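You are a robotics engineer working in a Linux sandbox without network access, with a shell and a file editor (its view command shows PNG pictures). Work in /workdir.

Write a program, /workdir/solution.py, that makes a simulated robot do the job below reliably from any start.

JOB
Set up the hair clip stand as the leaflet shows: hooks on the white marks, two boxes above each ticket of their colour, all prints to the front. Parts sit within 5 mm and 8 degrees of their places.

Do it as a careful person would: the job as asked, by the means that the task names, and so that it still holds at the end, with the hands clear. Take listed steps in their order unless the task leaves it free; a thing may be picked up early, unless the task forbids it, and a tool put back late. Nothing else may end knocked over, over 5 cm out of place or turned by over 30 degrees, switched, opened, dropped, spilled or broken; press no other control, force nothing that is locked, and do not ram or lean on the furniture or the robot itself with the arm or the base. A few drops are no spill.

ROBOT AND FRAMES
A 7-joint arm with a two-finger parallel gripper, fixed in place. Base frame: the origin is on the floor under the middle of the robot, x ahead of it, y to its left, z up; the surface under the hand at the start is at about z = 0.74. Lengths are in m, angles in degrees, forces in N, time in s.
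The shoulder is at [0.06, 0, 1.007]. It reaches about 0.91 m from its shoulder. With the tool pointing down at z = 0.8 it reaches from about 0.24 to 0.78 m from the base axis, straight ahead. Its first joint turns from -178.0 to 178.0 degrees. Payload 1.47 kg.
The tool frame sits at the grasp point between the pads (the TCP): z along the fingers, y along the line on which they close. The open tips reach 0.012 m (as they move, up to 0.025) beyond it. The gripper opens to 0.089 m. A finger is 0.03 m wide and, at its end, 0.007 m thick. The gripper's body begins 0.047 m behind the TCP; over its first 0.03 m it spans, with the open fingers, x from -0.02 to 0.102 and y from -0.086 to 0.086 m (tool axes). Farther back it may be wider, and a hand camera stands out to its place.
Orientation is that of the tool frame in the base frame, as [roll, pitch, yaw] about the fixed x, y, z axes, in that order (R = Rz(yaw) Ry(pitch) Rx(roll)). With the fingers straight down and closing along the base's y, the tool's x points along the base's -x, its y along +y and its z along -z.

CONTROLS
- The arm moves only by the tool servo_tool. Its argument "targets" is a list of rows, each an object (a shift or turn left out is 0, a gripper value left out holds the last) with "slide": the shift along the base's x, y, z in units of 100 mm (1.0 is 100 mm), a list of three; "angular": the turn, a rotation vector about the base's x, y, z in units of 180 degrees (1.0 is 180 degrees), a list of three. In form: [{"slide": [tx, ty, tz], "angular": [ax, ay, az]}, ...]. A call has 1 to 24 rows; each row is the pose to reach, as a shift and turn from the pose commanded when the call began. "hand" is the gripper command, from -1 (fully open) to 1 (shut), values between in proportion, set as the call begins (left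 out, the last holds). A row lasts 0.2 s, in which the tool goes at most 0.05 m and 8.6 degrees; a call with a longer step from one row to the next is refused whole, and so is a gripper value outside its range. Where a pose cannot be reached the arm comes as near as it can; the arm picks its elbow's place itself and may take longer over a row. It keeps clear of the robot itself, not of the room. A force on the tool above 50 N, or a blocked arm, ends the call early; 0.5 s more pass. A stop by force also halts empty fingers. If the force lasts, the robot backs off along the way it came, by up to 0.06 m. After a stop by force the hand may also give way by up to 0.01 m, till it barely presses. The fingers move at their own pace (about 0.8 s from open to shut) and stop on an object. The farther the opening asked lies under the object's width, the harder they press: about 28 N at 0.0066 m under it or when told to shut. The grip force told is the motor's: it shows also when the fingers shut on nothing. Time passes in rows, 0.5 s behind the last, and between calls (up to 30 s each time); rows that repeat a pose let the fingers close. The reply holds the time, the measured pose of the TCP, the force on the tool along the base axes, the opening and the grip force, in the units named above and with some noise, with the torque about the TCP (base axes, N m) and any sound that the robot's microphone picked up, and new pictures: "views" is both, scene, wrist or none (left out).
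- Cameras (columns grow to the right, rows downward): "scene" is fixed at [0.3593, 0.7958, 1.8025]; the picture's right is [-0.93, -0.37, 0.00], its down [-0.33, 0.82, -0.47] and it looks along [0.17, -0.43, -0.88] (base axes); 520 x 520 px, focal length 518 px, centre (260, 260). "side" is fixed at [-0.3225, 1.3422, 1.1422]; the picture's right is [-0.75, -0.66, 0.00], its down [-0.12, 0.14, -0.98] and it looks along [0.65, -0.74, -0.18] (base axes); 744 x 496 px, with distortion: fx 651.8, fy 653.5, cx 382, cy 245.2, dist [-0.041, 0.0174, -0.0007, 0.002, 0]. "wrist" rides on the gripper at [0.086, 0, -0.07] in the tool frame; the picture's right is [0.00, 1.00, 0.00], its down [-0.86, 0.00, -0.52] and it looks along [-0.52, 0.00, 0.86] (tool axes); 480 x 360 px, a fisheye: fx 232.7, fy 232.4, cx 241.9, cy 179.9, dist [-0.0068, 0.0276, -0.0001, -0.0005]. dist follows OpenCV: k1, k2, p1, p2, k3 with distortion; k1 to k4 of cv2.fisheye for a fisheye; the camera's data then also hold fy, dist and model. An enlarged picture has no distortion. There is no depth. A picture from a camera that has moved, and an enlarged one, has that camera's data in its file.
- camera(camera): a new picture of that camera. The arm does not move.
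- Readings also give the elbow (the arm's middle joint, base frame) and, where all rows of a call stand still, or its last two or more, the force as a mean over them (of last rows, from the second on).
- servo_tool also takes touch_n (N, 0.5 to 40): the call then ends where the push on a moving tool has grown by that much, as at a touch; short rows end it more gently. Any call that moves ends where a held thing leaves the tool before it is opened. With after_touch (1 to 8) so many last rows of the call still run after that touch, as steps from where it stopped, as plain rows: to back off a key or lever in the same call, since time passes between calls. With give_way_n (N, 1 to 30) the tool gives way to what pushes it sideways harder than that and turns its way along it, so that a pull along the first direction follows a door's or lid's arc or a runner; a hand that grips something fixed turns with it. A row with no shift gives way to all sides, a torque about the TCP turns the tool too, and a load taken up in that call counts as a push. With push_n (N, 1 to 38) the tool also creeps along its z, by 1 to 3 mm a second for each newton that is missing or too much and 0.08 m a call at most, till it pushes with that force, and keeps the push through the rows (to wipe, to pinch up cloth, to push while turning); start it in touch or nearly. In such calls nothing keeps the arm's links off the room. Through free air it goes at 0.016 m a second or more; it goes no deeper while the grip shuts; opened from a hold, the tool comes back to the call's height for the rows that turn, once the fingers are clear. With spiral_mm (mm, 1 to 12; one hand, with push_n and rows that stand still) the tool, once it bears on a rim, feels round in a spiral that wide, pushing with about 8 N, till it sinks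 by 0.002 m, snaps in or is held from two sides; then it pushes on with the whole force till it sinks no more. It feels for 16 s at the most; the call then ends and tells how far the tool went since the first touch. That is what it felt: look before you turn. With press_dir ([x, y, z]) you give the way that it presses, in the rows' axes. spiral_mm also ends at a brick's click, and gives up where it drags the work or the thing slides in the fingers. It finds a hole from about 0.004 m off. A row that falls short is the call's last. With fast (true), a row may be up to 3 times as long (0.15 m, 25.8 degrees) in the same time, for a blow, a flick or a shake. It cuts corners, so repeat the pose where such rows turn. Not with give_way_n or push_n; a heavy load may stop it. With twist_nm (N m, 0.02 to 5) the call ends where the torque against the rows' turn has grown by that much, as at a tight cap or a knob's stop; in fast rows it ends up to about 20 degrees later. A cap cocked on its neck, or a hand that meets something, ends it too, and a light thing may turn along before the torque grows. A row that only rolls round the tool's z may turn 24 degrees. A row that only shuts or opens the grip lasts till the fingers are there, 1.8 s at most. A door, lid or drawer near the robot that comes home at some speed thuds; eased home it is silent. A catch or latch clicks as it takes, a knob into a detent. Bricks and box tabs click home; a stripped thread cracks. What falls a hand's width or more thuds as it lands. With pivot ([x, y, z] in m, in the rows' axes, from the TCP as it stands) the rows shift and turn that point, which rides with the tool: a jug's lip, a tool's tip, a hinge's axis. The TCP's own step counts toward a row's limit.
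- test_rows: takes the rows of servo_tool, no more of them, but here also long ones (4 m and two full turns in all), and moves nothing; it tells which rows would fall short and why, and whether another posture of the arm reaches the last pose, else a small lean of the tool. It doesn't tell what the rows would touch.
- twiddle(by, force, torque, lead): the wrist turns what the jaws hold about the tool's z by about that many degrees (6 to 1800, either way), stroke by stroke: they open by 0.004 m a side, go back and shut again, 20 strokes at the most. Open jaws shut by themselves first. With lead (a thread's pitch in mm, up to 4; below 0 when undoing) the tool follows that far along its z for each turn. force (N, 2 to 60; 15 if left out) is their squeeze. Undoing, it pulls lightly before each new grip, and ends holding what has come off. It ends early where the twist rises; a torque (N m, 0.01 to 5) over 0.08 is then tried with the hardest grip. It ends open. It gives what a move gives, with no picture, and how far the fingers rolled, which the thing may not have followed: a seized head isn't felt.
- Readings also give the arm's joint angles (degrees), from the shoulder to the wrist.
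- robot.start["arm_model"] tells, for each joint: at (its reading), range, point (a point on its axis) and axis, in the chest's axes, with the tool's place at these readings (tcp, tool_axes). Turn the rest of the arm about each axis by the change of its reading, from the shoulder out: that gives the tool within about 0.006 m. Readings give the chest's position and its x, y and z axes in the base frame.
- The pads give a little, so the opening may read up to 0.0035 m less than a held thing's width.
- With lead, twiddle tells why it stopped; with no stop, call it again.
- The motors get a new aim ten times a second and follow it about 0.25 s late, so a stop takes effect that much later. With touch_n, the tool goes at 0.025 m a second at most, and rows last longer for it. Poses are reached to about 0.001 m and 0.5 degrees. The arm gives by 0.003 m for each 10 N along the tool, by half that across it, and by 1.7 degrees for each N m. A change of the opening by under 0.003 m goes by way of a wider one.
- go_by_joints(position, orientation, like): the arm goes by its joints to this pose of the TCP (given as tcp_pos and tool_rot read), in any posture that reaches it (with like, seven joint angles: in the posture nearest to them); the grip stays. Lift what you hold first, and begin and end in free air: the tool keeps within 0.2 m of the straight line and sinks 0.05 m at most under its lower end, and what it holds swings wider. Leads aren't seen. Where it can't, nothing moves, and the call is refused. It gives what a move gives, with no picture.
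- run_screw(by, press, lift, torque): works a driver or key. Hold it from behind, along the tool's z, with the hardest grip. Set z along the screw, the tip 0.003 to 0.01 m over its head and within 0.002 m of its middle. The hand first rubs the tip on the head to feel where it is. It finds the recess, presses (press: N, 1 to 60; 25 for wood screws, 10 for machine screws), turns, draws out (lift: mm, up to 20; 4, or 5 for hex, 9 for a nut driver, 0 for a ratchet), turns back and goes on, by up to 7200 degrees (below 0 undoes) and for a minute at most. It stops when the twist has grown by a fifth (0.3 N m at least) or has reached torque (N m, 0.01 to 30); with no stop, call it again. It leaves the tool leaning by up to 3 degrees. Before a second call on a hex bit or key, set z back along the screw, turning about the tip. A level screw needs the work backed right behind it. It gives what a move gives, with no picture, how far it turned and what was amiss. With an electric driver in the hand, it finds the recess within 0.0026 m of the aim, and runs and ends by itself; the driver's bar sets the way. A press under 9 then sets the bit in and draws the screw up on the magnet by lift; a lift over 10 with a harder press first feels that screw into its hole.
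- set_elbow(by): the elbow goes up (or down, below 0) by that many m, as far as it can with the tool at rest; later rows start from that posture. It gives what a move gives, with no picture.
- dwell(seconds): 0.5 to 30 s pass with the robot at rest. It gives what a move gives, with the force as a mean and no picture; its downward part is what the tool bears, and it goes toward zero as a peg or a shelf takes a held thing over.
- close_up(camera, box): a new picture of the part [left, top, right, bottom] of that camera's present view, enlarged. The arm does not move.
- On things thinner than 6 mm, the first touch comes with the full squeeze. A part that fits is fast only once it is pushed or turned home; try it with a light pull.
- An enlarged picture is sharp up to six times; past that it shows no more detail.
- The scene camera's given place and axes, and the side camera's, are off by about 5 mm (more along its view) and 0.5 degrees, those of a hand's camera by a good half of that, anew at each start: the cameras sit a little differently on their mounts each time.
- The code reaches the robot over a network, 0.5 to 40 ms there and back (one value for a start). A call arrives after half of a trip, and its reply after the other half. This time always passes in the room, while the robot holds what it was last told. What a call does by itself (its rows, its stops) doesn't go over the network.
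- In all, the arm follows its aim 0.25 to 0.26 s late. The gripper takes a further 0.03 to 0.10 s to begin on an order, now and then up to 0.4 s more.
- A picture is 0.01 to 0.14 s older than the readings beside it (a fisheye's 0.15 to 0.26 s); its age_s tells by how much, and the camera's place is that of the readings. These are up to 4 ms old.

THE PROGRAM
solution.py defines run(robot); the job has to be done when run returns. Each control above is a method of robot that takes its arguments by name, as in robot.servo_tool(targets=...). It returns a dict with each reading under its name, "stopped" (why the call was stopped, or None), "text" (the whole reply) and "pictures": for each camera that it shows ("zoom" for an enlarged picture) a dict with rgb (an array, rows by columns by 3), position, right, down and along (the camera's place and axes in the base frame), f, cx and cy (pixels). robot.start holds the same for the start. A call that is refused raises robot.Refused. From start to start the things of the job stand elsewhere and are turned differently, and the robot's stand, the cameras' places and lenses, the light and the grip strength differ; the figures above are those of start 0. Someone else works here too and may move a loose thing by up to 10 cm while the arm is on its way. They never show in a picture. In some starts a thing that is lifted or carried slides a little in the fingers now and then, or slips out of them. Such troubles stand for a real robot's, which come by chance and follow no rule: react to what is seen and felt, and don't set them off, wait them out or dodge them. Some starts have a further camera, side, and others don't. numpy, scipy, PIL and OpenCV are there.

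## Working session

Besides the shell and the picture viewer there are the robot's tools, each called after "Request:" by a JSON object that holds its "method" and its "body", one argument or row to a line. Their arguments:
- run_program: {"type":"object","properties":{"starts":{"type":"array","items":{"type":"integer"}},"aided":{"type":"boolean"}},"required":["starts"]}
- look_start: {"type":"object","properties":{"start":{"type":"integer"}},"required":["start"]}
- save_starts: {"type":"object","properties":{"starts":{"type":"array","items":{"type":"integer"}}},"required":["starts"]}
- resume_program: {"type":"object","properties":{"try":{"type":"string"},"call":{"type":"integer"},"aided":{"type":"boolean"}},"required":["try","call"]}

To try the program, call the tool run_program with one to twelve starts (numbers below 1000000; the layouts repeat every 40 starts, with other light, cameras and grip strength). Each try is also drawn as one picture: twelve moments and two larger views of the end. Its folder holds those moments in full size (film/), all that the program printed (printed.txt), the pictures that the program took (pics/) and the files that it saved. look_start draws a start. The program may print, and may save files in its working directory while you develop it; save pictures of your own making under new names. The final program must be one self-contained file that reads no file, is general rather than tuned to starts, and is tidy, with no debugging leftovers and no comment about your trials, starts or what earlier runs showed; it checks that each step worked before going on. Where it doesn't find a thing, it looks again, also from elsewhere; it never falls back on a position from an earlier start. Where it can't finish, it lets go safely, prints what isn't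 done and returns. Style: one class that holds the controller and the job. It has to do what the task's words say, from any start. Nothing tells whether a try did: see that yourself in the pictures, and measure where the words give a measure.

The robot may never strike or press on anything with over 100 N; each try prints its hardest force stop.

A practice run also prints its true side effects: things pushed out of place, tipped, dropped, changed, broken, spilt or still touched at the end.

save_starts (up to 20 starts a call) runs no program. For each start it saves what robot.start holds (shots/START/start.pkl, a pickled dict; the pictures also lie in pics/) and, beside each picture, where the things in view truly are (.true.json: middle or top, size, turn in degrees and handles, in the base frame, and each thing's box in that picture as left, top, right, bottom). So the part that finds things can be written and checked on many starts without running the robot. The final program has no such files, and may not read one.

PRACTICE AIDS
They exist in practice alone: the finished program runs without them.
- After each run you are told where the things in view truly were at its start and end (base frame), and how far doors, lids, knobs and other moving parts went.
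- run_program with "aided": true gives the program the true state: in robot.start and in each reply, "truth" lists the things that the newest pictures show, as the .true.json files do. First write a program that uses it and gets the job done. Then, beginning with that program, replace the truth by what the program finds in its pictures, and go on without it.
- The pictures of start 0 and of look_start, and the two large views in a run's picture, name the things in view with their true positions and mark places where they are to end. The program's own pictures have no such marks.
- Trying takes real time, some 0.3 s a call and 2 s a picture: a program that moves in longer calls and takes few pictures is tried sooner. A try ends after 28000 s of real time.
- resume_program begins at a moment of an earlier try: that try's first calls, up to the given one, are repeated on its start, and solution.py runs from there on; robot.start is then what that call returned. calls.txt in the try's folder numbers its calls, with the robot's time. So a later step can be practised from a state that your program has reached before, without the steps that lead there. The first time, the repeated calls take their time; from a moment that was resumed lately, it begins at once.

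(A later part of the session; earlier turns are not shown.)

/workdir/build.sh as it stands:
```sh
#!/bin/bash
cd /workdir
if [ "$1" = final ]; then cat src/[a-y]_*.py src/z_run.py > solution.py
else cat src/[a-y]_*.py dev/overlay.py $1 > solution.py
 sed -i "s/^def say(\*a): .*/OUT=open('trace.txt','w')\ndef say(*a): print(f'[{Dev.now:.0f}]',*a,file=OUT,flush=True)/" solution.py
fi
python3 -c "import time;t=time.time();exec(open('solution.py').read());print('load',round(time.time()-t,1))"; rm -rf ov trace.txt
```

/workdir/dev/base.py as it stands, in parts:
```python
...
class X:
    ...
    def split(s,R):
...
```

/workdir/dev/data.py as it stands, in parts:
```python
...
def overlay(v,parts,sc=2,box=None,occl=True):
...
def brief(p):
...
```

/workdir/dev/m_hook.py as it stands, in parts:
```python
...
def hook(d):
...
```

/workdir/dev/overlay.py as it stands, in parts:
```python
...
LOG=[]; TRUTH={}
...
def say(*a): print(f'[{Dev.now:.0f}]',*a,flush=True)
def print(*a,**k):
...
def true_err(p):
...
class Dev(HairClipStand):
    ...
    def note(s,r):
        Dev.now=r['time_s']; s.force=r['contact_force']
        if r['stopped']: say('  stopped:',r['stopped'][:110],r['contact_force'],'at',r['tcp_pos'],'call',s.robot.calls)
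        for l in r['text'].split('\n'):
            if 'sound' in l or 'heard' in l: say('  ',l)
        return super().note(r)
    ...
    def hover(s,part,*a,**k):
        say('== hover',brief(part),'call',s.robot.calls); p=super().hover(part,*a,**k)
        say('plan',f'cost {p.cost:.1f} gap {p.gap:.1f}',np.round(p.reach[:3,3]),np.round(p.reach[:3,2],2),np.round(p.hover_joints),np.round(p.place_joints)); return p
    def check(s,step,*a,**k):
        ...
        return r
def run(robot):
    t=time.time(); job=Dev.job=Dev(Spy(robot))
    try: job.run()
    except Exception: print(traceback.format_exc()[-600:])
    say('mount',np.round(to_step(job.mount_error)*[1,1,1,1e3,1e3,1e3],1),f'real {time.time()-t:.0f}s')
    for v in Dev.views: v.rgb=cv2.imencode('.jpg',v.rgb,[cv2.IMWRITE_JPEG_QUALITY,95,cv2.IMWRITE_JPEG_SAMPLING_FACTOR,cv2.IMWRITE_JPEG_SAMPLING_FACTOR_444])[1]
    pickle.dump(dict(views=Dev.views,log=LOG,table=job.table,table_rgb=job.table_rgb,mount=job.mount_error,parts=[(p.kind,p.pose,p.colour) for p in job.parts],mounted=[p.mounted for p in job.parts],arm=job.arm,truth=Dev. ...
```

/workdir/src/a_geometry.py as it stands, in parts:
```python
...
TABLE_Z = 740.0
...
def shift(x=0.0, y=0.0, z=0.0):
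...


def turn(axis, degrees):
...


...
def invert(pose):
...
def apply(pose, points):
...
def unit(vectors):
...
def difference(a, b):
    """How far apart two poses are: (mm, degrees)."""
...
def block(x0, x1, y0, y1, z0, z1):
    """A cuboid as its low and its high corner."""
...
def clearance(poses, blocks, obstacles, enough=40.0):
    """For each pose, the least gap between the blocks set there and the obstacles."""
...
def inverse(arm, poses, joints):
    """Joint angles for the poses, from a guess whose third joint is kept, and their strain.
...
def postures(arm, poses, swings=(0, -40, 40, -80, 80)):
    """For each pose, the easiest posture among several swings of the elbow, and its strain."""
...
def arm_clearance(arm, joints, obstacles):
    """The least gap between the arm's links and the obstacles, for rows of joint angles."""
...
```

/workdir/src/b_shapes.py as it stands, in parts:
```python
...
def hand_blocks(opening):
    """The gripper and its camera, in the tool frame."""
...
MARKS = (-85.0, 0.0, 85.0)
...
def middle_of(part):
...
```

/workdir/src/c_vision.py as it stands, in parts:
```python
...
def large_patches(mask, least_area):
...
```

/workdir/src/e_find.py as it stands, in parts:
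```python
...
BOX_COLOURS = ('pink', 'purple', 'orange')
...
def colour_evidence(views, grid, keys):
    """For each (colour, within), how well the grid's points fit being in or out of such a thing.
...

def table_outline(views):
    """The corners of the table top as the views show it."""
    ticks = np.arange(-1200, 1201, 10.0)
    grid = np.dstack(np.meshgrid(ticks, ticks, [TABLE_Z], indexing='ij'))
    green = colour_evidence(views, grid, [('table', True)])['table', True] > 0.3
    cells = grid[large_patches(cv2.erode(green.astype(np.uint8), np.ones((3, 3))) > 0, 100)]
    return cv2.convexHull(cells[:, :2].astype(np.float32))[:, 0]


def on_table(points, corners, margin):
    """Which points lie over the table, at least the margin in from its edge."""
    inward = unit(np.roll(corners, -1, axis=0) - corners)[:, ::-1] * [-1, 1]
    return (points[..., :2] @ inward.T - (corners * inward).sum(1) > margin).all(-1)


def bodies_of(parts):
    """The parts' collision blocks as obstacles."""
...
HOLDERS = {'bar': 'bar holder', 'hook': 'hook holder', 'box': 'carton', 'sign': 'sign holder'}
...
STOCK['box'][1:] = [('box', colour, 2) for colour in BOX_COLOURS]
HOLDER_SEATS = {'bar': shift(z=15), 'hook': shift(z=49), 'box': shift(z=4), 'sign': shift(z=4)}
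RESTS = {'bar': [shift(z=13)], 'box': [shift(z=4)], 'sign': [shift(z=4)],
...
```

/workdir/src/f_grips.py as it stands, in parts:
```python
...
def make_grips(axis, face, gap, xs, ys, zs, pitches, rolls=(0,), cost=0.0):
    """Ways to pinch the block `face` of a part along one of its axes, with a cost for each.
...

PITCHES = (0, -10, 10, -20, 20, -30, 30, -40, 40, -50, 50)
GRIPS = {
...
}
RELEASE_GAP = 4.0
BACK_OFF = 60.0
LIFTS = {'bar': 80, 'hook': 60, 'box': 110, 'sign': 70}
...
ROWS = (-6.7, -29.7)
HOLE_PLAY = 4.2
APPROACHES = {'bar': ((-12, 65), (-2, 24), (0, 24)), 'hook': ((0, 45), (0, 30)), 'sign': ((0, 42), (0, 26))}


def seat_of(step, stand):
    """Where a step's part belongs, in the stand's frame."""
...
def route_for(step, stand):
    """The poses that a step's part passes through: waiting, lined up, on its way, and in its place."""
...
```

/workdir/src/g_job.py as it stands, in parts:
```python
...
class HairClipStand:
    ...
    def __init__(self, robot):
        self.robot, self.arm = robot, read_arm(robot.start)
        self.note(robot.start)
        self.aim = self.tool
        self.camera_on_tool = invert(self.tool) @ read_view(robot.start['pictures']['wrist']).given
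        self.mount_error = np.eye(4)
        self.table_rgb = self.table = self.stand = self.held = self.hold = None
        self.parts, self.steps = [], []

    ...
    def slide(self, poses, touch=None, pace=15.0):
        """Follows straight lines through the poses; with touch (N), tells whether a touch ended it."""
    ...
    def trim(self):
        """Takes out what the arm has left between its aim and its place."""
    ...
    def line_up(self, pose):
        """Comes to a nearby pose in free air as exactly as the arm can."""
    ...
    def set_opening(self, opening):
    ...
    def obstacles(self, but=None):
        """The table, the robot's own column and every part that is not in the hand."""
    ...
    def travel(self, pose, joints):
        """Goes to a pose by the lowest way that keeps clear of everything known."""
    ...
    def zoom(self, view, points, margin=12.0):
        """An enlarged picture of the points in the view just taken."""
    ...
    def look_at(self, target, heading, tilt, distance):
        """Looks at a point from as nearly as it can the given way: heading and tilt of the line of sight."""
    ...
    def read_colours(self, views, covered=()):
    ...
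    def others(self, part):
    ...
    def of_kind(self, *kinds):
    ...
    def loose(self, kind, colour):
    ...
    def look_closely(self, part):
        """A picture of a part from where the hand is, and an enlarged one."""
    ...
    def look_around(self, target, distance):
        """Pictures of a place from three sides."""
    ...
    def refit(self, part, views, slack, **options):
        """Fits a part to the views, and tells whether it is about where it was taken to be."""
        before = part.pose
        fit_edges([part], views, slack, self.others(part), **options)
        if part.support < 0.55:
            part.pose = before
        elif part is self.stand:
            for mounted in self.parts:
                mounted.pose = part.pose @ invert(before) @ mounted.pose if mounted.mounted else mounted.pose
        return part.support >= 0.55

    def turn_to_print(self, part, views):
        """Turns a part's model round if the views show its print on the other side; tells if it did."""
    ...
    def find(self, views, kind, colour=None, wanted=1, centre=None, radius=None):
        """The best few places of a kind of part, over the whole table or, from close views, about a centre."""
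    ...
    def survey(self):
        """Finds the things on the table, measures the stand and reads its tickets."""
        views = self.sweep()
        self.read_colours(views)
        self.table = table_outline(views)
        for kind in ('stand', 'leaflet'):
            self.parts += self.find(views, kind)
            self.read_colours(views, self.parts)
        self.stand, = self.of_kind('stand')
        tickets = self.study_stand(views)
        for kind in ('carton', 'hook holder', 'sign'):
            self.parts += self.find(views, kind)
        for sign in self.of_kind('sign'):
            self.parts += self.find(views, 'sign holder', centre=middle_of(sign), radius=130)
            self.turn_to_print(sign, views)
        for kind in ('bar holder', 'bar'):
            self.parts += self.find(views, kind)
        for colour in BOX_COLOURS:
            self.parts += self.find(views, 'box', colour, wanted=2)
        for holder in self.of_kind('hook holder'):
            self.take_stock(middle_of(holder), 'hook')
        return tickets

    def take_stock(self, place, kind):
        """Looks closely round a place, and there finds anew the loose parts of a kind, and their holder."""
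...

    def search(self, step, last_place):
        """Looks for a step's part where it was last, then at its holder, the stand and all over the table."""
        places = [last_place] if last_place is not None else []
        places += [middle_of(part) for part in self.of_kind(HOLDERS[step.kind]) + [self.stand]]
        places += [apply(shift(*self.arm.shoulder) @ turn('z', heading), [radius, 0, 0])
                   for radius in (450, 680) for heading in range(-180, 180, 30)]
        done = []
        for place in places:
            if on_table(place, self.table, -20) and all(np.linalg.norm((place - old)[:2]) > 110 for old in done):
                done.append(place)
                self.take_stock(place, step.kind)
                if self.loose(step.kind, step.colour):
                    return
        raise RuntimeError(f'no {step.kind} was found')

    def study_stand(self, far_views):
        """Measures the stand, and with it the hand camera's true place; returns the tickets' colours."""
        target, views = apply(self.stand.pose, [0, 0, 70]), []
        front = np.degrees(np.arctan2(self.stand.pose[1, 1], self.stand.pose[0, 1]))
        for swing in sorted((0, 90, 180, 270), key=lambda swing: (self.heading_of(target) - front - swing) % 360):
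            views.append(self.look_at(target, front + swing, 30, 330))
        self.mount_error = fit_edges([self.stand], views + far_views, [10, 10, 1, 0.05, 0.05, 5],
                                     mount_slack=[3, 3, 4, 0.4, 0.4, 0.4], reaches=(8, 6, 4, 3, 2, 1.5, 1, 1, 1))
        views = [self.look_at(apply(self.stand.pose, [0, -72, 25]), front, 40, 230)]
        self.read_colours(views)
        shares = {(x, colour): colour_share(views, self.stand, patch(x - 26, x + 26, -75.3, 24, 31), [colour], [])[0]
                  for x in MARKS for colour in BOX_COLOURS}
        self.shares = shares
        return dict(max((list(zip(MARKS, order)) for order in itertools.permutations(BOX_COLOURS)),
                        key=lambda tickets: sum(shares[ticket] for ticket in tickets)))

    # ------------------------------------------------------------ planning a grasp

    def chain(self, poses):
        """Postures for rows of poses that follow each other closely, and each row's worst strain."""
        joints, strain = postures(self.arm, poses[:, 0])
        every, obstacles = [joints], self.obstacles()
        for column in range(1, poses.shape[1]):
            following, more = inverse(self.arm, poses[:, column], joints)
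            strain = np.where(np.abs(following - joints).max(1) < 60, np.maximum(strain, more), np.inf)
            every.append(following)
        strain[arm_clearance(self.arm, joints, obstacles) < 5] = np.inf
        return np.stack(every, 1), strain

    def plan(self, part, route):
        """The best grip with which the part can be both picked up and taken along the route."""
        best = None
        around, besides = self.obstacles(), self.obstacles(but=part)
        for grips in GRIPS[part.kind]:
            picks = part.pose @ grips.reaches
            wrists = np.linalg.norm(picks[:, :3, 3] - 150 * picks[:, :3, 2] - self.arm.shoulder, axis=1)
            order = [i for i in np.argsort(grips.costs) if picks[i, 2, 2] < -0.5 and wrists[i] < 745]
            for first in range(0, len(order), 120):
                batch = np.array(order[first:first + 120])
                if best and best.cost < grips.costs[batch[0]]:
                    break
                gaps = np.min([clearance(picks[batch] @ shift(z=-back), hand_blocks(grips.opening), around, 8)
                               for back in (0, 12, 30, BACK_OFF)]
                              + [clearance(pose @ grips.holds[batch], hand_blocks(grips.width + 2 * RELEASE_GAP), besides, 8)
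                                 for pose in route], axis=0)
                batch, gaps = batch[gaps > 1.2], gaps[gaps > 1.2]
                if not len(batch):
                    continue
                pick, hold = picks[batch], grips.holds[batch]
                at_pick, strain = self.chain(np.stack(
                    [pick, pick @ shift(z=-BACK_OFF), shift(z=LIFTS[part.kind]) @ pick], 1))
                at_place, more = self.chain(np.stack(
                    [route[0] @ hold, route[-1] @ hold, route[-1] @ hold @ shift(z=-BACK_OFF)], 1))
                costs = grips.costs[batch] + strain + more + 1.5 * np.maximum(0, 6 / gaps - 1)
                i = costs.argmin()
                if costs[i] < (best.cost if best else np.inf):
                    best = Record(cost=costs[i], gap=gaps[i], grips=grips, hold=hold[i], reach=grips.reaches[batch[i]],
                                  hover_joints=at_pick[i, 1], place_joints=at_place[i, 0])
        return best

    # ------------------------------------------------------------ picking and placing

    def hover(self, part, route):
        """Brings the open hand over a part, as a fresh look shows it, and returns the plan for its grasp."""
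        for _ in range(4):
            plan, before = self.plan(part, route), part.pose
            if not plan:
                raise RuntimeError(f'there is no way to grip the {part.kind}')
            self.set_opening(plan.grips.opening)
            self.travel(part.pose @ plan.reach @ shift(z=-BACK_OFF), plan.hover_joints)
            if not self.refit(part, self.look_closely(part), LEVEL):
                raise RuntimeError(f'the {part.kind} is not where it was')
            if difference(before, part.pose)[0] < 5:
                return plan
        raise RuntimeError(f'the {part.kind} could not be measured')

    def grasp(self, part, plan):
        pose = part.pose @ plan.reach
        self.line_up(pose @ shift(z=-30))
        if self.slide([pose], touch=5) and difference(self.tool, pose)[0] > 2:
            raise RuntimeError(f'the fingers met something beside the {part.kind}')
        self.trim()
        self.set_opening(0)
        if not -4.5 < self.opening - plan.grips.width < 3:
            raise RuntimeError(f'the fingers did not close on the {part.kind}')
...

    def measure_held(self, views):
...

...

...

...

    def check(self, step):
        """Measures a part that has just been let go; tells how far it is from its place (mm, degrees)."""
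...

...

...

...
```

```bash
cd /workdir; grep -v "found\|TRUTH" runs/014_start12/trace.txt | cut -c1-170 | tail -n 82
```

```text
[150]   fit hook [455.1 107.9 945.3] [  -0.3    0.1 -137.3] s=0.83/170 d [ 0.1  0.1 -1.6] [ 0.  0. -0.] v [33, 34] ERR [0.  0.1 1.3] y-137 t0
[150]   fit stand [524.7 158.  849.6] [  -0.1    0.1 -137.2] s=0.76/220 d [ 0.3  0.3 -0. ] [-0.   0.   0.1] v [33, 34] ERR [ 0.9  0.5 -0.4] y-137 t0
[153]   stopped: stopped in row 7: the force on the tool changed by as much as was asked; the commanded pose now lies on the ro [-0.7, 0.6, 1.7] at [0.4827, 0.0786, 0.932
[153]   slide touch end-goal [-0.5 -0.3  1.9] F [ 0.1 -0.9  1.7]
[156]   fit hook [456.2 108.9 901.6] [   1.2    0.2 -138. ] s=0.80/230 d [-0.3 -0.4  0.9] [ 1.5  0.  -0.6] v [35, 36] ERR [-0.1  0.3  2.6] y-137 t3
[156]   placed hook [ 83.6 -10.6 161.8] [ 1.3  0.1 -0.8]
[156] == hover box/purple [ 452.3 -132.1  794.5] [ -0.2  -0.  -96.1] s=0.75/315 call 109
[162]   fit box/purple [ 451.2 -133.1  794.1] [ -0.2   0.  -95.5] s=0.88/272 d [ 1.  -1.  -0.3] [0.  0.  0.6] v [37, 38] ERR [ 1.1 -0.7  0.1] y-96 t0
[162] plan cost 1.6 gap 5.0 [-0.  3. 75.] [ 0.  0. -1.] [-18.  -3.   0. 136.  -0.  47. -12.] [ 27.   4.   0. 125.   0.  51.  74.]
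[165]   slide free end-goal [-0.4 -0.   0.8] F [-0.3 -0.2  0.2]
[166]   trim [0.2 0.3 0.8] [ 0.  -0.  -0.5]
[168]   grip 54.9 F [-0.8, -0.3, 2.3]
[176]   fit box/purple [471.2 215.  868.9] [   0.3    0.2 -137.1] s=0.72/232 d [0.2 0.6 0. ] [ 0.2  0.2 -0. ] v [39, 40] ERR [ 0.6 -0.6 -0. ] y-137 t0
[176]   print box 0.18
[176]   fit stand [524.8 157.4 849.5] [  -0.1    0.1 -137.2] s=0.86/182 d [ 0.4  0.5 -0. ] [ 0. -0.  0.] v [39, 40] ERR [ 1.3  1.  -0.5] y-137 t0
[181]   slide free end-goal [ 0.9 -0.   0.3] F [ 0.  -0.3 -0.1]
[184]   fit box/purple [519.3 161.1 854. ] [  -1.3   -0.  -137.5] s=0.80/240 d [ 0.7 -0.6 -0.6] [-1.1 -0.2 -0.4] v [41, 42] ERR [1.1 0.2 1. ] y-137 t1
[184]   placed box [  1.5  -6.4 114.2] [-1.2 -0.1 -0.3]
[184] == hover box/pink [ 495.8 -137.7  793.8] [ -0.   -0.  -97.7] s=0.65/305 call 131
[191]   fit box/pink [ 495.  -137.3  793.9] [ -0.   0. -96.] s=0.87/272 d [-0.2 -0.9  0.1] [0.  0.  1.8] v [43, 44] ERR [ 0.4 -1.  -0.1] y-96 t0
[191] plan cost 4.7 gap 4.0 [-0. -9. 85.] [ 0.    0.17 -0.98] [-19.  -6.   0. 140.   3.  36. -13.] [ 34.  17.   0. 107. -12.  55.  88.]
[194]   slide free end-goal [ 0.4 -0.1 -0.3] F [ 0.1 -0.1 -0.1]
[196]   grip 54.8 F [-0.1, -0.7, -0.1]
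[204]   fit box/pink [533.7 272.5 867.6] [  -0.     0.2 -137. ] s=0.82/240 d [ 0.2  0.2 -0.3] [0.1 0.1 0. ] v [45, 46] ERR [-0.1 -0.5 -0.4] y-137 t0
[204]   print box 0.13
[204]   fit stand [524.6 157.6 849.5] [  -0.1    0.1 -137.2] s=0.90/318 d [-0.  -0.3 -0.1] [ 0.  0. -0.] v [45, 46] ERR [ 1.2  0.7 -0.5] y-137 t0
[206]   stopped: stopped in row 5: the force on the tool changed by as much as was asked; the commanded pose now lies on the ro [-0.2, 0.5, 0.7] at [0.5405, 0.2671, 0.902
[206]   slide touch end-goal [ -0.7 -53.5  14.2] F [-0.2 -0.5  0.7]
[210]   trim [ 0.1 -0.2 -0.7] [ 0.  -0.7  0.3]
[214]   slide free end-goal [ 0.6  0.2 -0. ] F [0.1 0.  0.2]
[217]   fit box/pink [583.2 218.9 854.2] [  -1.1    0.4 -137.5] s=0.83/272 d [-0.3 -0.7 -0.4] [-1.1  0.1 -0.5] v [47, 48] ERR [0.6 0.9 1.2] y-137 t1
[217]   placed box [-84.6  -5.2 114.4] [-1.   0.3 -0.2]
[217] == hover box/orange [ 543.  -135.8  793.3] [ -0.    0.  -94.7] s=0.56/516 call 157
[223]   fit box/orange [ 541.9 -139.1  793.3] [ -0.    0.  -90.1] s=0.46/272 d [ 3.3 -0.9 -0. ] [ 0.  -0.   4.5] v [49, 50] ERR [-1.9  2.9 -0.7] y-96 t0
[223] PRINT the box is not where it was; looking again
[227]   slide free end-goal [-0.4  0.9  0.3] F [0.1 0.5 0.6]
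[240]   print box 0.30
[240]   print box 0.30
[240]   print box 0.30
[240]   print box 0.00
[240] == hover box/orange [ 538.5 -141.2  793.5] [ -0.4   0.9 -96.1] s=0.76/460 call 171
[246]   fit box/orange [ 538.3 -141.8  793.6] [ -0.4   0.9 -96.2] s=0.84/272 d [ 0.6 -0.2  0.2] [ 0.  -0.1 -0.1] v [54, 55] ERR [ 0.9 -0.6 -0.4] y-96 t0
[246] plan cost 4.7 gap 4.0 [-0. -9. 85.] [ 0.    0.17 -0.98] [-18.   2.   0. 131.   5.  38. -15.] [ 30. -13.   0. 143. -13.  49.  86.]
[249]   slide free end-goal [-0.3  0.7  1.4] F [-1.1 -0.2 -0.1]
[250]   trim [ 0.7 -0.3  1.4] [-0.4  0.1 -0. ]
[251]   grip 54.8 F [-0.1, -0.9, 0.4]
[260]   fit box/orange [409.9 158.2 867.6] [   0.4   -0.1 -137.3] s=0.78/240 d [0.3 1.1 0.1] [ 0.5  0.1 -0. ] v [56, 57] ERR [-0.1 -0.2 -0.4] y-137 t1
[260]   print box 0.18
[260]   fit stand [524.9 157.8 849.5] [  -0.1    0.1 -137.3] s=0.87/312 d [-0.3  0.1  0. ] [ 0.   0.  -0.1] v [56, 57] ERR [ 0.9  0.8 -0.5] y-137 t0
[262]   stopped: stopped in row 4: the force on the tool changed by as much as was asked; the commanded pose now lies on the ro [-0.7, 1.8, 0.6] at [0.417, 0.1531, 0.9014
[262]   slide touch end-goal [ -0.9 -53.6  13.7] F [-0.7 -1.8  0.6]
[265]   stopped: stopped in row 4: the force on the tool changed by as much as was asked; the commanded pose now lies on the ro [-1.6, 1.3, 0.7] at [0.4169, 0.1531, 0.901
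[265]   slide touch end-goal [ -0.9 -54.7  14.1] F [ 0.3 -2.   0.7]
[269]   trim [-0.  -0.8 -0.5] [-0.1  1.  -0.8]
[270]   stopped: stopped in row 5: the force on the tool changed by as much as was asked; the commanded pose now lies on the ro [-1.9, 1.5, -0.5] at [0.4169, 0.1532, 0.90
[270]   slide touch end-goal [ -0.9 -52.7  13.1] F [ 0.4 -2.4 -0.5]
[274]   stopped: stopped in row 4: the force on the tool changed by as much as was asked; the commanded pose now lies on the ro [-1.7, 1.2, 0.3] at [0.4167, 0.1528, 0.902
[274]   slide touch end-goal [ -0.5 -55.6  14.6] F [ 0.4 -2.   0.3]
[277]   trim [-0.5  0.4  0.3] [ 0.8 -0.1  0.2]
[279]   stopped: stopped in row 5: the force on the tool changed by as much as was asked; the commanded pose now lies on the ro [-1.4, 1.1, 0.4] at [0.4173, 0.1536, 0.901
[279]   slide touch end-goal [ -1.5 -51.8  13.7] F [ 0.3 -1.8  0.4]
[280] PRINT the box did not go in; looking again
[280] PRINT self.insert(route_for(step, self.stand))
    ~~~~~~~~~~~^^^^^^^^^^^^^^^^^^^^^^^^^^^^^
  File "solution.py", line 1162, in insert
    raise RuntimeError(f'the {self.held.kind} did not go in')
RuntimeError: the box did not go in

During handling of the above exception, another exception occurred:

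Traceback (most recent call last):
  File "solution.py", line 1314, in run
    try: job.run()
         ~~~~~~~^^
  File "solution.py", line 1227, in run
    self.recover(part, step)
    ~~~~~~~~~~~~^^^^^^^^^^^^
  File "solution.py", line 1198, in recover
    raise SystemError('held')
SystemError: held

[280] mount [ 0.5 -0.8 -0.8  1.9  7.5 -0.2] real 357s
```

```bash
cd /workdir; grep -v "TRUTH\|trim" runs/014_start20/trace.txt | cut -c1-170 | tail -n 42;  grep "tickets\|placed" runs/014_start*/trace.txt
```

```text
[257]   slide free end-goal [0.4 1.  0.5] F [-0.1 -0.2 -1.7]
[261]   fit box/orange [492.4 304.3 853.1] [-0.5 -2.2 86.5] s=0.90/316 d [ 3.6 -2.2 -0.8] [-0.6 -2.6 -0.2] v [53, 54] ERR [-0.6 -0.4  0.1] y86 t3
[261]   placed box [ 85.2  -7.4 113.9] [-0.6 -2.3 -0.2]
[261] == hover box/purple [ 316.3 -139.4  794. ] [  0.   -0.  -72.4] s=0.74/423 call 185
[268]   fit box/purple [ 315.8 -138.5  793.8] [  0.   -0.  -71.9] s=0.94/272 d [-1.1 -0.2 -0.2] [0.  0.  0.6] v [55, 56] ERR [ 0.4 -0.3 -0.2] y-72 t0
[268] plan cost 3.8 gap 3.0 [ 0. -3. 80.] [-0.   -0.17 -0.98] [-23. -21.   0. 152.  -8.  58. 144.] [ 25.  13.   0. 116.  -7.  43.  33.]
[271]   slide free end-goal [ 0.9  0.5 -0.1] F [-0.5  0.3  0.5]
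[273]   grip 54.9 F [0.8, -0.4, 0.6]
[282]   fit box/purple [557.8 215.5 868.7] [ 0.1  0.  86.6] s=0.74/232 d [-0.1  0.6  0.7] [ 0.2 -0.1 -0. ] v [57, 58] ERR [-0.5  0.2 -0.3] y86 t0
[282]   print box 0.46
[282]   fit stand [480.  220.3 849.1] [ 0.   0.1 86.4] s=0.90/175 d [0.6 0.1 0. ] [ 0.  -0.  -0.3] v [57, 58] ERR [-0.8  0.9 -0.9] y86 t0
[284]   stopped: stopped in row 4: the force on the tool changed by as much as was asked; the commanded pose now lies on the ro [1.4, 0.5, -0.8] at [0.5432, 0.2162, 0.898
[284]   slide touch end-goal [ -0.2 -30.6  13.7] F [ 0.6 -1.4 -0.8]
[287]   stopped: stopped in row 4: the force on the tool changed by as much as was asked; the commanded pose now lies on the ro [1.3, -0.3, 0.9] at [0.543, 0.2162, 0.8995
[287]   slide touch end-goal [ -0.2 -31.4  14.6] F [-0.2 -1.3  0.9]
[292]   stopped: stopped in row 5: the force on the tool changed by as much as was asked; the commanded pose now lies on the ro [-0.2, 0.4, -0.3] at [0.5434, 0.217, 0.897
[292]   slide touch end-goal [  0.6 -29.8  13. ] F [ 0.4  0.2 -0.3]
[295]   stopped: stopped in row 4: the force on the tool changed by as much as was asked; the commanded pose now lies on the ro [2.3, 0.1, 0.2] at [0.5431, 0.2165, 0.9005
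[295]   slide touch end-goal [  0.1 -32.5  15.6] F [ 0.2 -2.3  0.2]
[300]   stopped: stopped in row 5: the force on the tool changed by as much as was asked; the commanded pose now lies on the ro [1.9, 0.0, 0.4] at [0.5434, 0.2163, 0.8988
[300]   slide touch end-goal [ -0.1 -28.8  13.9] F [ 0.1 -1.9  0.4]
[301] PRINT the box did not go in; looking again
[301] PRINT self.insert(route_for(step, self.stand))
    ~~~~~~~~~~~^^^^^^^^^^^^^^^^^^^^^^^^^^^^^
  File "solution.py", line 1162, in insert
    raise RuntimeError(f'the {self.held.kind} did not go in')
RuntimeError: the box did not go in

During handling of the above exception, another exception occurred:

Traceback (most recent call last):
  File "solution.py", line 1314, in run
    try: job.run()
         ~~~~~~~^^
  File "solution.py", line 1227, in run
    self.recover(part, step)
    ~~~~~~~~~~~~^^^^^^^^^^^^
  File "solution.py", line 1198, in recover
    raise SystemError('held')
SystemError: held

[301] mount [ 0.8 -0.6 -6.3 -2.4 -3.  -1.1] real 387s
runs/014_start12/trace.txt:[55] tickets ['pink', 'purple', 'orange'] [0.78 0.01 0.   0.   0.73 0.   0.   0.   0.46]
runs/014_start12/trace.txt:[82]   placed bar [  0.2  29.9 161.2] [-0.1 -0.3 -0.1]
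runs/014_start12/trace.txt:[106]   placed hook [  0.1  -9.9 161.8] [ 0.   0.  -0.4]
runs/014_start12/trace.txt:[130]   placed hook [-84.9  -9.4 161.7] [ 0.6  0.2 -0.4]
runs/014_start12/trace.txt:[156]   placed hook [ 83.6 -10.6 161.8] [ 1.3  0.1 -0.8]
runs/014_start12/trace.txt:[184]   placed box [  1.5  -6.4 114.2] [-1.2 -0.1 -0.3]
runs/014_start12/trace.txt:[217]   placed box [-84.6  -5.2 114.4] [-1.   0.3 -0.2]
runs/014_start20/trace.txt:[52] tickets ['pink', 'purple', 'orange'] [0.64 0.02 0.   0.   0.63 0.   0.   0.   0.4 ]
runs/014_start20/trace.txt:[83]   placed bar [  1.2  29.7 161.2] [-0.2  0.3 -0. ]
runs/014_start20/trace.txt:[112]   placed hook [ -0.3  -9.6 161.8] [ 0.4 -0.   0.2]
runs/014_start20/trace.txt:[144]   placed hook [-85.5 -10.1 161.7] [ 1.3  0.2 -0.1]
runs/014_start20/trace.txt:[175]   placed hook [ 83.6 -10.2 161.7] [ 1.3  0.  -1.1]
runs/014_start20/trace.txt:[203]   placed box [  0.2  -6.7 114. ] [-0.4 -0.2 -0.2]
runs/014_start20/trace.txt:[232]   placed box [-85.6  -7.2 114. ] [-0.5 -0.1  0.2]
runs/014_start20/trace.txt:[261]   placed box [ 85.2  -7.4 113.9] [-0.6 -2.3 -0.2]
```

```bash
cd /workdir; python3 - <<'EOF'
p='src/e_find.py'; s=open(p).read()
a=s.index("def table_outline"); b=s.index("def on_table")
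s=s[:a]+'''def bare_table(views):
    """Points 10 mm apart at which the views show nothing but the table top."""
    ticks = np.arange(-1200, 1201, 10.0)
    grid = np.dstack(np.meshgrid(ticks, ticks, [TABLE_Z], indexing='ij'))
    green = colour_evidence(views, grid, [('table', True)])['table', True] > 0.3
    green = large_patches(cv2.erode(green.astype(np.uint8), np.ones((3, 3))) > 0, 100)
    return grid[green], 10 * cv2.distanceTransform(green.astype(np.uint8), cv2.DIST_L2, 5)[green]


'''+s[b:]
s=s.replace('"""Points 10 mm apart at which the views show nothing but the table top."""','"""Points at which the views show nothing but the table top, and the free radius about each."""')
a=s.index("HOLDER_SEATS ="); 
s=s[:a]+'''
# How parts stand, in or beside their holders, and how they lie when they have fallen.
RESTS = {'bar': [shift(z=13)], 'box': [shift(z=4)], 'sign': [shift(z=4)],
         'hook': [shift(z=z) @ turn('x', tilt) for z, tilt in ((49, 0), (38, 17), (29, 12), (29, -5))]}
FALLEN = {'bar': [shift(z=4) @ turn('x', 90)], 'box': [shift(z=8) @ turn('x', 90)],
          'sign': [shift(z=2) @ turn('x', 90)],
          'hook': [shift(z=14) @ turn('x', 8) @ turn('y', side) for side in (90, -90)]}
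SET_DOWN = {'bar': [shift(z=11)], 'box': [np.eye(4)], 'sign': [], 'hook': [shift(z=29) @ turn('x', 12)]}

# How far off a part may be, along and about three axes.
LEVEL = [5, 5, 0.3, 0.1, 0.1, 3]
STANDING = [5, 5, 1.5, 0.2, 0.2, 3]
LOOSE = [4, 4, 4, 6, 6, 4]
MOUNTED = [3, 3, 2, 3, 2, 2]
WIDE_REACHES = (12, 9, 7, 5, 3, 2, 1.5, 1, 1)


'''
open(p,'w').write(s)

p='src/f_grips.py'; s=open(p).read()
a=s.index("PITCHES = "); b=s.index("RELEASE_GAP =")
s=s[:a]+'''def both_ways(*values):
    return sorted({sign * value for value in values for sign in (1, -1)}, key=abs)


BAR, CLIP = block(-135, 135, -4, 4, -11, 11), block(-13, 13, -7.8, 7.8, -26, 0)
BOX, SIGN = block(-28, 28, -8, 8, 0, 72), block(-135, 135, -2, 2, 0, 62)
PITCHES = both_ways(0, 10, 20, 30, 40, 50)
GRIPS = {
    'bar': [make_grips('y', BAR, 7, both_ways(0, 20, 40), [0], (-3, 0, 3, 6, 9), PITCHES[:9], range(-42, 43, 7))],
    'hook': [make_grips('y', CLIP, 5.5, both_ways(0, 4, 8), [0], (-9, -6, -3), PITCHES)],
    'box': [make_grips('x', BOX, 6, [0], both_ways(0, 3, 6), (58, 64, 69), PITCHES)],
    'sign': [make_grips('y', SIGN, 8, both_ways(0, 20, 40), [0], (44, 50), PITCHES)],
}
'''+s[b:]
s=s.replace("APPROACHES = {","NUDGES = {'box': [(0, 0, 0), (0, 0, -3), (0, 0, 3), (3, 0, 0), (-3, 0, 0)], None: [(0, y, 0) for y in both_ways(0, 1, 2)]}\nAPPROACHES = {")
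s=s.rstrip()+'''


def misfit(step, stand):
    """How far a step's part is from its place: along the stand's axes (mm), and in all (degrees)."""
    seat, pose = seat_of(step, stand), invert(stand.pose) @ step.part.pose
    if step.kind == 'bar' and pose[0, 0] < 0:
        pose = pose @ turn('z', 180)
    return apply(pose, step.part.shape.middle) - apply(seat, step.part.shape.middle), difference(pose, seat)[1]


'''
open(p,'w').write(s)

p='src/g_job.py'; s=open(p).read()
s=s.replace("        self.table = table_outline(views)\n","""        self.bare, self.free_radius = bare_table(views)
        self.table = cv2.convexHull(self.bare[:, :2].astype(np.float32))[:, 0]
""")
s=s.replace("""        for holder in self.of_kind('hook holder'):
            self.take_stock(middle_of(holder), 'hook')
""","""        for kind in ('box', 'hook'):
            for holder in self.of_kind(HOLDERS[kind]):
                self.take_stock(middle_of(holder), kind)
""")
s=s.replace("""        for colour in BOX_COLOURS:
            self.parts += self.find(views, 'box', colour, wanted=2)
""","")
a=s.index("    def search(self"); b=s.index("    def study_stand")
s=s[:a]+'''    def missing(self, kind, colour):
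        wanted = sum((step.kind, step.colour) == (kind, colour) for step in self.steps)
        return wanted - sum(part.colour == colour for part in self.of_kind(kind))

    def search(self, step):
        """Looks for a step's part where it was last, then at its holder, the stand and all over the table."""
        places = [step.last_seen] if step.last_seen is not None else []
        places += [middle_of(part) for part in self.of_kind(HOLDERS[step.kind]) + [self.stand]]
        places += [apply(shift(*self.arm.shoulder) @ turn('z', heading), [radius, 0, 0])
                   for radius in (450, 680) for heading in range(-180, 180, 30)]
        done = []
        for place in places:
            if not self.missing(step.kind, step.colour):
                return
            if on_table(place, self.table, -20) and all(np.linalg.norm((place - old)[:2]) > 110 for old in done):
                done.append(place)
                self.take_stock(place, step.kind)

    def find_stand(self):
        """Finds the stand near its last place, and takes what is on it along."""
        stand = self.stand
        views = self.look_around(apply(stand.pose, [0, 0, 70]), 420)
        self.read_colours(views, self.of_kind('leaflet'))
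        self.parts.remove(stand)
        found = self.find(views, 'stand', centre=middle_of(stand), radius=160)
        self.parts.append(stand)
        if not found:
            raise RuntimeError('the stand was not found')
        self.shift_stand(found[0].pose)

    def shift_stand(self, pose):
        change = pose @ invert(self.stand.pose)
        for part in self.parts:
            if part.mounted or part is self.stand:
                part.pose = change @ part.pose

'''+s[b:]
a=s.index("        elif part is self.stand:"); b=s.index("        return part.support >= 0.55")
s=s[:a]+'''        elif part is self.stand:
            pose, part.pose = part.pose, before
            self.shift_stand(pose)
'''+s[b:]
a=s.index("    # ------------------------------------------------------------ planning a grasp")
s=s[:a]+'''    # ------------------------------------------------------------ planning a grasp

    def rate(self, poses, opening, obstacles):
        """For rows of tool poses close to each other, a cost by their gaps and strain, and the first postures."""
        costs, first = np.full(len(poses), np.inf), np.zeros((len(poses), 7))
        gaps = clearance(poses.reshape(-1, 4, 4), hand_blocks(opening), obstacles, 8).reshape(poses.shape[:2])
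        clear = gaps.min(1, initial=8) > 1.2
        if clear.any():
            first[clear], strain = postures(self.arm, poses[clear, 0])
            for column in range(1, poses.shape[1]):
                joints, more = inverse(self.arm, poses[clear, column], first[clear])
                usable = (np.abs(joints - first[clear]).max(1) < 60) & (arm_clearance(self.arm, joints, obstacles) > 5)
                strain = np.where(usable, np.maximum(strain, more), np.inf)
            costs[clear] = strain + 1.5 * np.maximum(0, 6 / gaps[clear].min(1) - 1)
        return costs, first

    def rate_route(self, part, holds, width, route):
        """Costs and first postures for taking a part along a route with these holds, and letting go."""
        poses = [pose @ holds for pose in route] + [route[-1] @ holds @ shift(z=-back) for back in (25, BACK_OFF)]
        return self.rate(np.stack(poses, 1), width + 2 * RELEASE_GAP, self.obstacles(but=part))

    def plan(self, part, route):
        """The best grip with which the part can be both picked up and taken along the route."""
        best = None
        for grips in GRIPS[part.kind]:
            picks = part.pose @ grips.reaches
            wrists = np.linalg.norm(picks[:, :3, 3] - 150 * picks[:, :3, 2] - self.arm.shoulder, axis=1)
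            order = np.argsort(grips.costs)
            order = order[(picks[order, 2, 2] < -0.5) & (wrists[order] < 745)]
            for batch in np.split(order, range(120, len(order), 120)) if len(order) else []:
                if best and best.cost < grips.costs[batch[0]]:
                    break
                stops = [picks[batch] @ shift(z=-back) for back in (BACK_OFF, 30, 12, 0)]
                costs, joints = self.rate(np.stack(stops + [shift(z=LIFTS[part.kind]) @ stops[-1]], 1),
                                          grips.opening, self.obstacles())
                usable = np.isfinite(costs)
                costs[usable] += self.rate_route(part, grips.holds[batch[usable]], grips.width, route)[0]
                costs += grips.costs[batch]
                i = costs.argmin()
                if costs[i] < (best.cost if best else np.inf):
                    best = Record(cost=costs[i], width=grips.width, opening=grips.opening, joints=joints[i],
                                  hold=grips.holds[batch[i]], reach=grips.reaches[batch[i]])
        return best

    def resting_routes(self, part, fallen=False):
        """Routes to free places for setting a part down, those with it upright and nearby first."""
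        if part.kind == 'sign':
            places = [holder.pose @ turn('z', yaw) @ RESTS['sign'][0]
                      for holder in self.of_kind('sign holder') for yaw in (0, 180)]
            yield from ([shift(z=z) @ place for z in (45, 25, 0)] for place in places)
        reach = np.linalg.norm((self.bare - self.arm.shoulder)[:, :2], axis=1)
        spots = self.bare[(self.free_radius > 55) & (self.bare[:, :2] % 50 == 0).all(1) & (reach > 330) & (reach < 660)]
        spots = spots[np.argsort(np.linalg.norm(spots - middle_of(part), axis=1))]
        around = bodies_of(self.others(part))
        for rest in SET_DOWN[part.kind] + (FALLEN[part.kind] if fallen else []):
            rest = shift(*-apply(rest, part.shape.middle)[:2]) @ rest
            places = np.array([shift(*spot) @ turn('z', yaw) @ rest for spot in spots for yaw in range(0, 360, 45)])
            for place in places[clearance(places, part.shape.body, around) > 35][:100]:
                corners = apply(place, part.shape.points[::8])[:, None, :2]
                if (self.free_radius[np.linalg.norm(corners - self.bare[:, :2], axis=2).argmin(1)] > 20).all():
                    yield [shift(z=z) @ place for z in (60, 25, 0)]

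    # ------------------------------------------------------------ picking and placing

    def hover(self, part, route):
        """Brings the open hand over a part, as a fresh look shows it, and returns the plan for its grasp."""
        for _ in range(4):
            plan, before = self.plan(part, route), part.pose
            if not plan:
                raise RuntimeError(f'there is no way to grip the {part.kind}')
            self.set_opening(plan.opening)
            self.travel(part.pose @ plan.reach @ shift(z=-BACK_OFF), plan.joints)
            views = self.look_closely(part)
            if not (self.refit(part, views, LEVEL) or self.refit(part, views, LEVEL, reaches=WIDE_REACHES)):
                raise RuntimeError(f'the {part.kind} is not where it was')
            if difference(before, part.pose)[0] < 5:
                return plan
        raise RuntimeError(f'the {part.kind} could not be measured')

    def pick(self, part, route, lift):
        """Grips a part in a way that suits the route, and lifts it."""
        plan = self.hover(part, route)
        pose = part.pose @ plan.reach
        self.line_up(pose @ shift(z=-30))
        if self.slide([pose], touch=5) and difference(self.tool, pose)[0] > 2:
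            raise RuntimeError(f'the fingers met something beside the {part.kind}')
        self.trim()
        self.set_opening(0)
        if not -4.5 < self.opening - plan.width < 3:
            raise RuntimeError(f'the fingers did not close on the {part.kind}')
        miss = (invert(self.aim) @ self.tool)[:3, 3] * [1, 0, 1]
        self.held, self.held_width, self.hold = part, plan.width, plan.hold @ shift(*miss)
        self.slide([shift(z=lift) @ self.aim], pace=12)

    def carry(self, route):
        """Takes the held part to the beginning of a route."""
        (cost,), (joints,) = self.rate_route(self.held, self.hold[None], self.held_width, route)
        if not np.isfinite(cost):
            raise RuntimeError(f'the {self.held.kind} cannot be placed as it is held')
        self.travel(route[0] @ self.hold, joints)

    def measure_held(self):
        """Finds out whether the held part has slid or turned between the pads; returns the pictures."""
        part, across, views = self.held, self.tool[:3, 1], self.look_closely(self.held)
        level = unit(np.cross(across, [0, 0, 1]) + 1e-3 * self.tool[:3, 0])
        axes, long = np.transpose([level, across, np.cross(level, across)]), part.kind in ('bar', 'sign')
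        if not (self.refit(part, views, [3, 0.1, 5, 0.1, 3, 0.1] if long else [0.3, 0.1, 5, 0.1, 0.2, 0.1], axes=axes)
                or self.refit(part, views, [8, 0.1, 10, 0.1, 10, 0.1], axes=axes, reaches=WIDE_REACHES)):
            raise RuntimeError(f'the {part.kind} has shifted too far in the fingers')
        turned = self.turn_to_print(part, views)
        self.hold = invert(part.pose) @ self.tool
        if turned:
            raise RuntimeError(f'the {part.kind} faces the wrong way')
        return views

    def insert(self, route):
        """Takes the held part along a route into its place, feeling to the sides if it catches."""
        kind = self.held.kind
        for nudge in NUDGES.get(kind, NUDGES[None]):
            poses = [shift(*route[-1][:3, :3] @ nudge) @ pose @ self.hold for pose in route]
            if kind == 'box':
                poses[3:] = [pose @ self.hold for pose in route[3:]]
            self.line_up(poses[1])
            self.slide(poses[2:-1] + [shift(z=-1.5) @ poses[-1]], touch=4 if kind == 'box' else 7, pace=5)
            if difference(self.tool, poses[-1])[0] < 4:
                return
            self.slide([poses[1]], pace=5)
        raise RuntimeError(f'the {kind} did not go in')

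    def release(self):
        self.held = None
        self.set_opening(self.held_width + 2 * RELEASE_GAP)
        self.slide([self.aim @ shift(z=-BACK_OFF)], pace=12)

    def set_down(self, route):
        """Lowers the held part at the end of a route till it rests, and lets go."""
        self.carry(route)
        self.line_up(route[1] @ self.hold)
        self.slide([shift(z=-6) @ route[-1] @ self.hold], touch=4, pace=5)
        self.release()

    def put_aside(self):
        """Sets the held part down wherever that can be done as it is held."""
        for route in self.resting_routes(self.held, fallen=True):
            if np.isfinite(self.rate_route(self.held, self.hold[None], self.held_width, route)[0][0]):
                return self.set_down(route)
        raise RuntimeError(f'there is no place to set the {self.held.kind} down')

    def regrip(self, part, route):
        """Moves a part that cannot be taken along the route as it lies to where it can."""
        start = part.pose
        for aside in self.resting_routes(part):
            part.pose = aside[-1]
            helps, part.pose = self.plan(part, route), start
            if helps and self.plan(part, aside):
                self.pick(part, aside, LIFTS[part.kind])
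                return self.set_down(aside)
        raise RuntimeError(f'there is no way to grip the {part.kind}')

    # ------------------------------------------------------------ the job

    def mount(self, step):
        """Fetches a loose part for a step and puts it in its place."""
        if self.missing(step.kind, step.colour):
            self.search(step)
        route = route_for(step, self.stand)
        plans = [(part, self.plan(part, route)) for part in self.loose(step.kind, step.colour)]
        if not plans:
            raise RuntimeError(f'no {step.kind} was found')
        part, plan = min(plans, key=lambda pair: 100 * (pair[0].pose[2, 2] > 0.8) + (pair[1].cost if pair[1] else 99))
        self.in_work = part
        if not plan:
            self.regrip(part, route)
        self.pick(part, route, LIFTS[part.kind])
        self.carry(route)
        if not self.refit(self.stand, self.measure_held(), [3, 3, 0.1, 0.02, 0.02, 2]):
            self.find_stand()
            self.carry(route_for(step, self.stand))
            self.refit(self.stand, self.measure_held(), [3, 3, 0.1, 0.02, 0.02, 2])
        self.insert(route_for(step, self.stand))
        part.mounted, step.part, self.in_work = True, part, None
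        self.release()

    def adjust(self, step):
        """Shifts a part that is on the stand, but not quite in its place."""
        part, seat = step.part, self.stand.pose @ seat_of(step, self.stand)
        if part.pose[:3, 0] @ seat[:3, 0] < 0:
            seat = seat @ turn('z', 180)
        route = [shift(z=3) @ seat, seat]
        self.pick(part, route, 3)
        try:
            self.slide([pose @ self.hold for pose in route], touch=7, pace=4)
        finally:
            self.release()

    def inspect(self):
        """Measures what is on the stand from both its ends, and strikes out the steps whose part is gone."""
        steps, views = [step for step in self.steps if step.part], []
        target = apply(self.stand.pose, [0, 0, 150])
        along = np.degrees(np.arctan2(self.stand.pose[1, 0], self.stand.pose[0, 0]))
        for swing in (0, 180) if (self.tool[:3, 3] - target) @ self.stand.pose[:3, 0] < 0 else (180, 0):
            views.append(self.look_at(target, along + swing, 36, 280))
            views.append(self.zoom(views[-1], apply(self.stand.pose, INSPECTED)))
        if not self.refit(self.stand, views, LEVEL):
            raise RuntimeError('the stand is not where it was')
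        axes = self.stand.pose[:3, :3]
        for step in steps:
            part = step.part
            there = (self.refit(part, views, MOUNTED, axes=axes)
                     or self.refit(part, views, LOOSE, axes=axes, reaches=WIDE_REACHES))
            if not there or (step.base and not step.base.part):
                self.parts.remove(part)
                step.part, step.last_seen = None, middle_of(part)
                print(f'the {part.kind} is not on the stand')

    def out_of_place(self, step, distance, angle):
        if not step.part:
            return True
        offset, turned = misfit(step, self.stand)
        return np.linalg.norm(offset) > distance or turned > angle

    def recover(self, step):
        """Gets the hand empty and free after a mishap, and forgets where the part in work was."""
        if self.held:
            self.put_aside()
        else:
            self.set_opening(min(89, max(self.opening, GRIPS[step.kind][0].opening)))
            self.slide([shift(z=40) @ self.aim], touch=10)
        if self.in_work:
            self.parts.remove(self.in_work)
            step.last_seen, self.in_work = middle_of(self.in_work), None

    def list_steps(self, tickets):
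        """The leaflet's steps, in their order."""
        def step(kind, base=None, colour=None, **place):
            return Record(kind=kind, base=base, colour=colour, part=None, last_seen=None, tries=0, **place)

        bar = step('bar')
        hooks = [step('hook', bar, x=x) for x in (MARKS[1], MARKS[0], MARKS[2])]
        return [bar, *hooks, *[step('box', hook, tickets[hook.x], y=y) for y in ROWS for hook in hooks], step('sign')]

    def run(self):
        self.steps = self.list_steps(self.survey())
        failed = None
        while True:
            todo = [step for step in self.steps if self.out_of_place(step, 3, 6) and (not step.part or step.tries < 4)]
            if not todo or todo[0].tries > 4:
                break
            step = todo[0]
            step.tries += 1
            try:
                if failed:
                    self.recover(failed)
                failed = None
                self.adjust(step) if step.part else self.mount(step)
                self.inspect()
            except RuntimeError as trouble:
                print(f'{trouble}; trying again')
                failed = step
'''
s=s.replace("self.table_rgb = self.table = self.stand = self.held = self.hold = None","self.table_rgb = self.table = self.bare = self.free_radius = self.stand = None\n        self.in_work = self.held = self.held_width = self.hold = None")
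open(p,'w').write(s)
p='src/f_grips.py'; s=open(p).read()
s=s.replace("HOLE_PLAY = 4.2\n","HOLE_PLAY = 4.2\nINSPECTED = list(itertools.product((-110, 110), (-60, 45), (120, 180)))\n")
open(p,'w').write(s)
p='dev/overlay.py'; s=open(p).read()
a=s.index("    def check(s"); b=s.index("def run(robot)")
s=s[:a]+'''    def inspect(s):
        Dev.quiet=True; n=len(Dev.views)
        try: super().inspect()
        finally: Dev.quiet=False
        st=[t for t in s.steps if t.part]
        LOG.append(('fit',list(range(n,n+4)),[(t.part.kind,t.part.pose,t.part.colour) for t in st],[('stand',s.stand.pose,None)],[v.camera for v in Dev.views[n:]]))
        say('  inspect v',n,f'stand {s.stand.support:.2f}',' | '.join(f"{t.kind[:2]} {' '.join(f'{x:.1f}' for x in misfit(t,s.stand)[0])} a{misfit(t,s.stand)[1]:.1f} s{t.part.support:.2f}" for t in st))
        if Dev.truth: say('   errs',' '.join(true_err(t.part)[4:] for t in st))
    def adjust(s,step): say('== ADJUST',step.kind); super().adjust(step)
    def regrip(s,part,route): say('== REGRIP',brief(part)); super().regrip(part,route)
'''+s[b:]
s=s.replace("f'cost {p.cost:.1f} gap {p.gap:.1f}'","f'cost {p.cost:.1f}'").replace("np.round(p.hover_joints),np.round(p.place_joints)","np.round(p.joints)")
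s=s.replace("say('  stopped:',r['stopped'][:110]","say('  stopped:',r['stopped'][:50]")
open(p,'w').write(s)
EOF
./build.sh
```

```text
load 1.4
```

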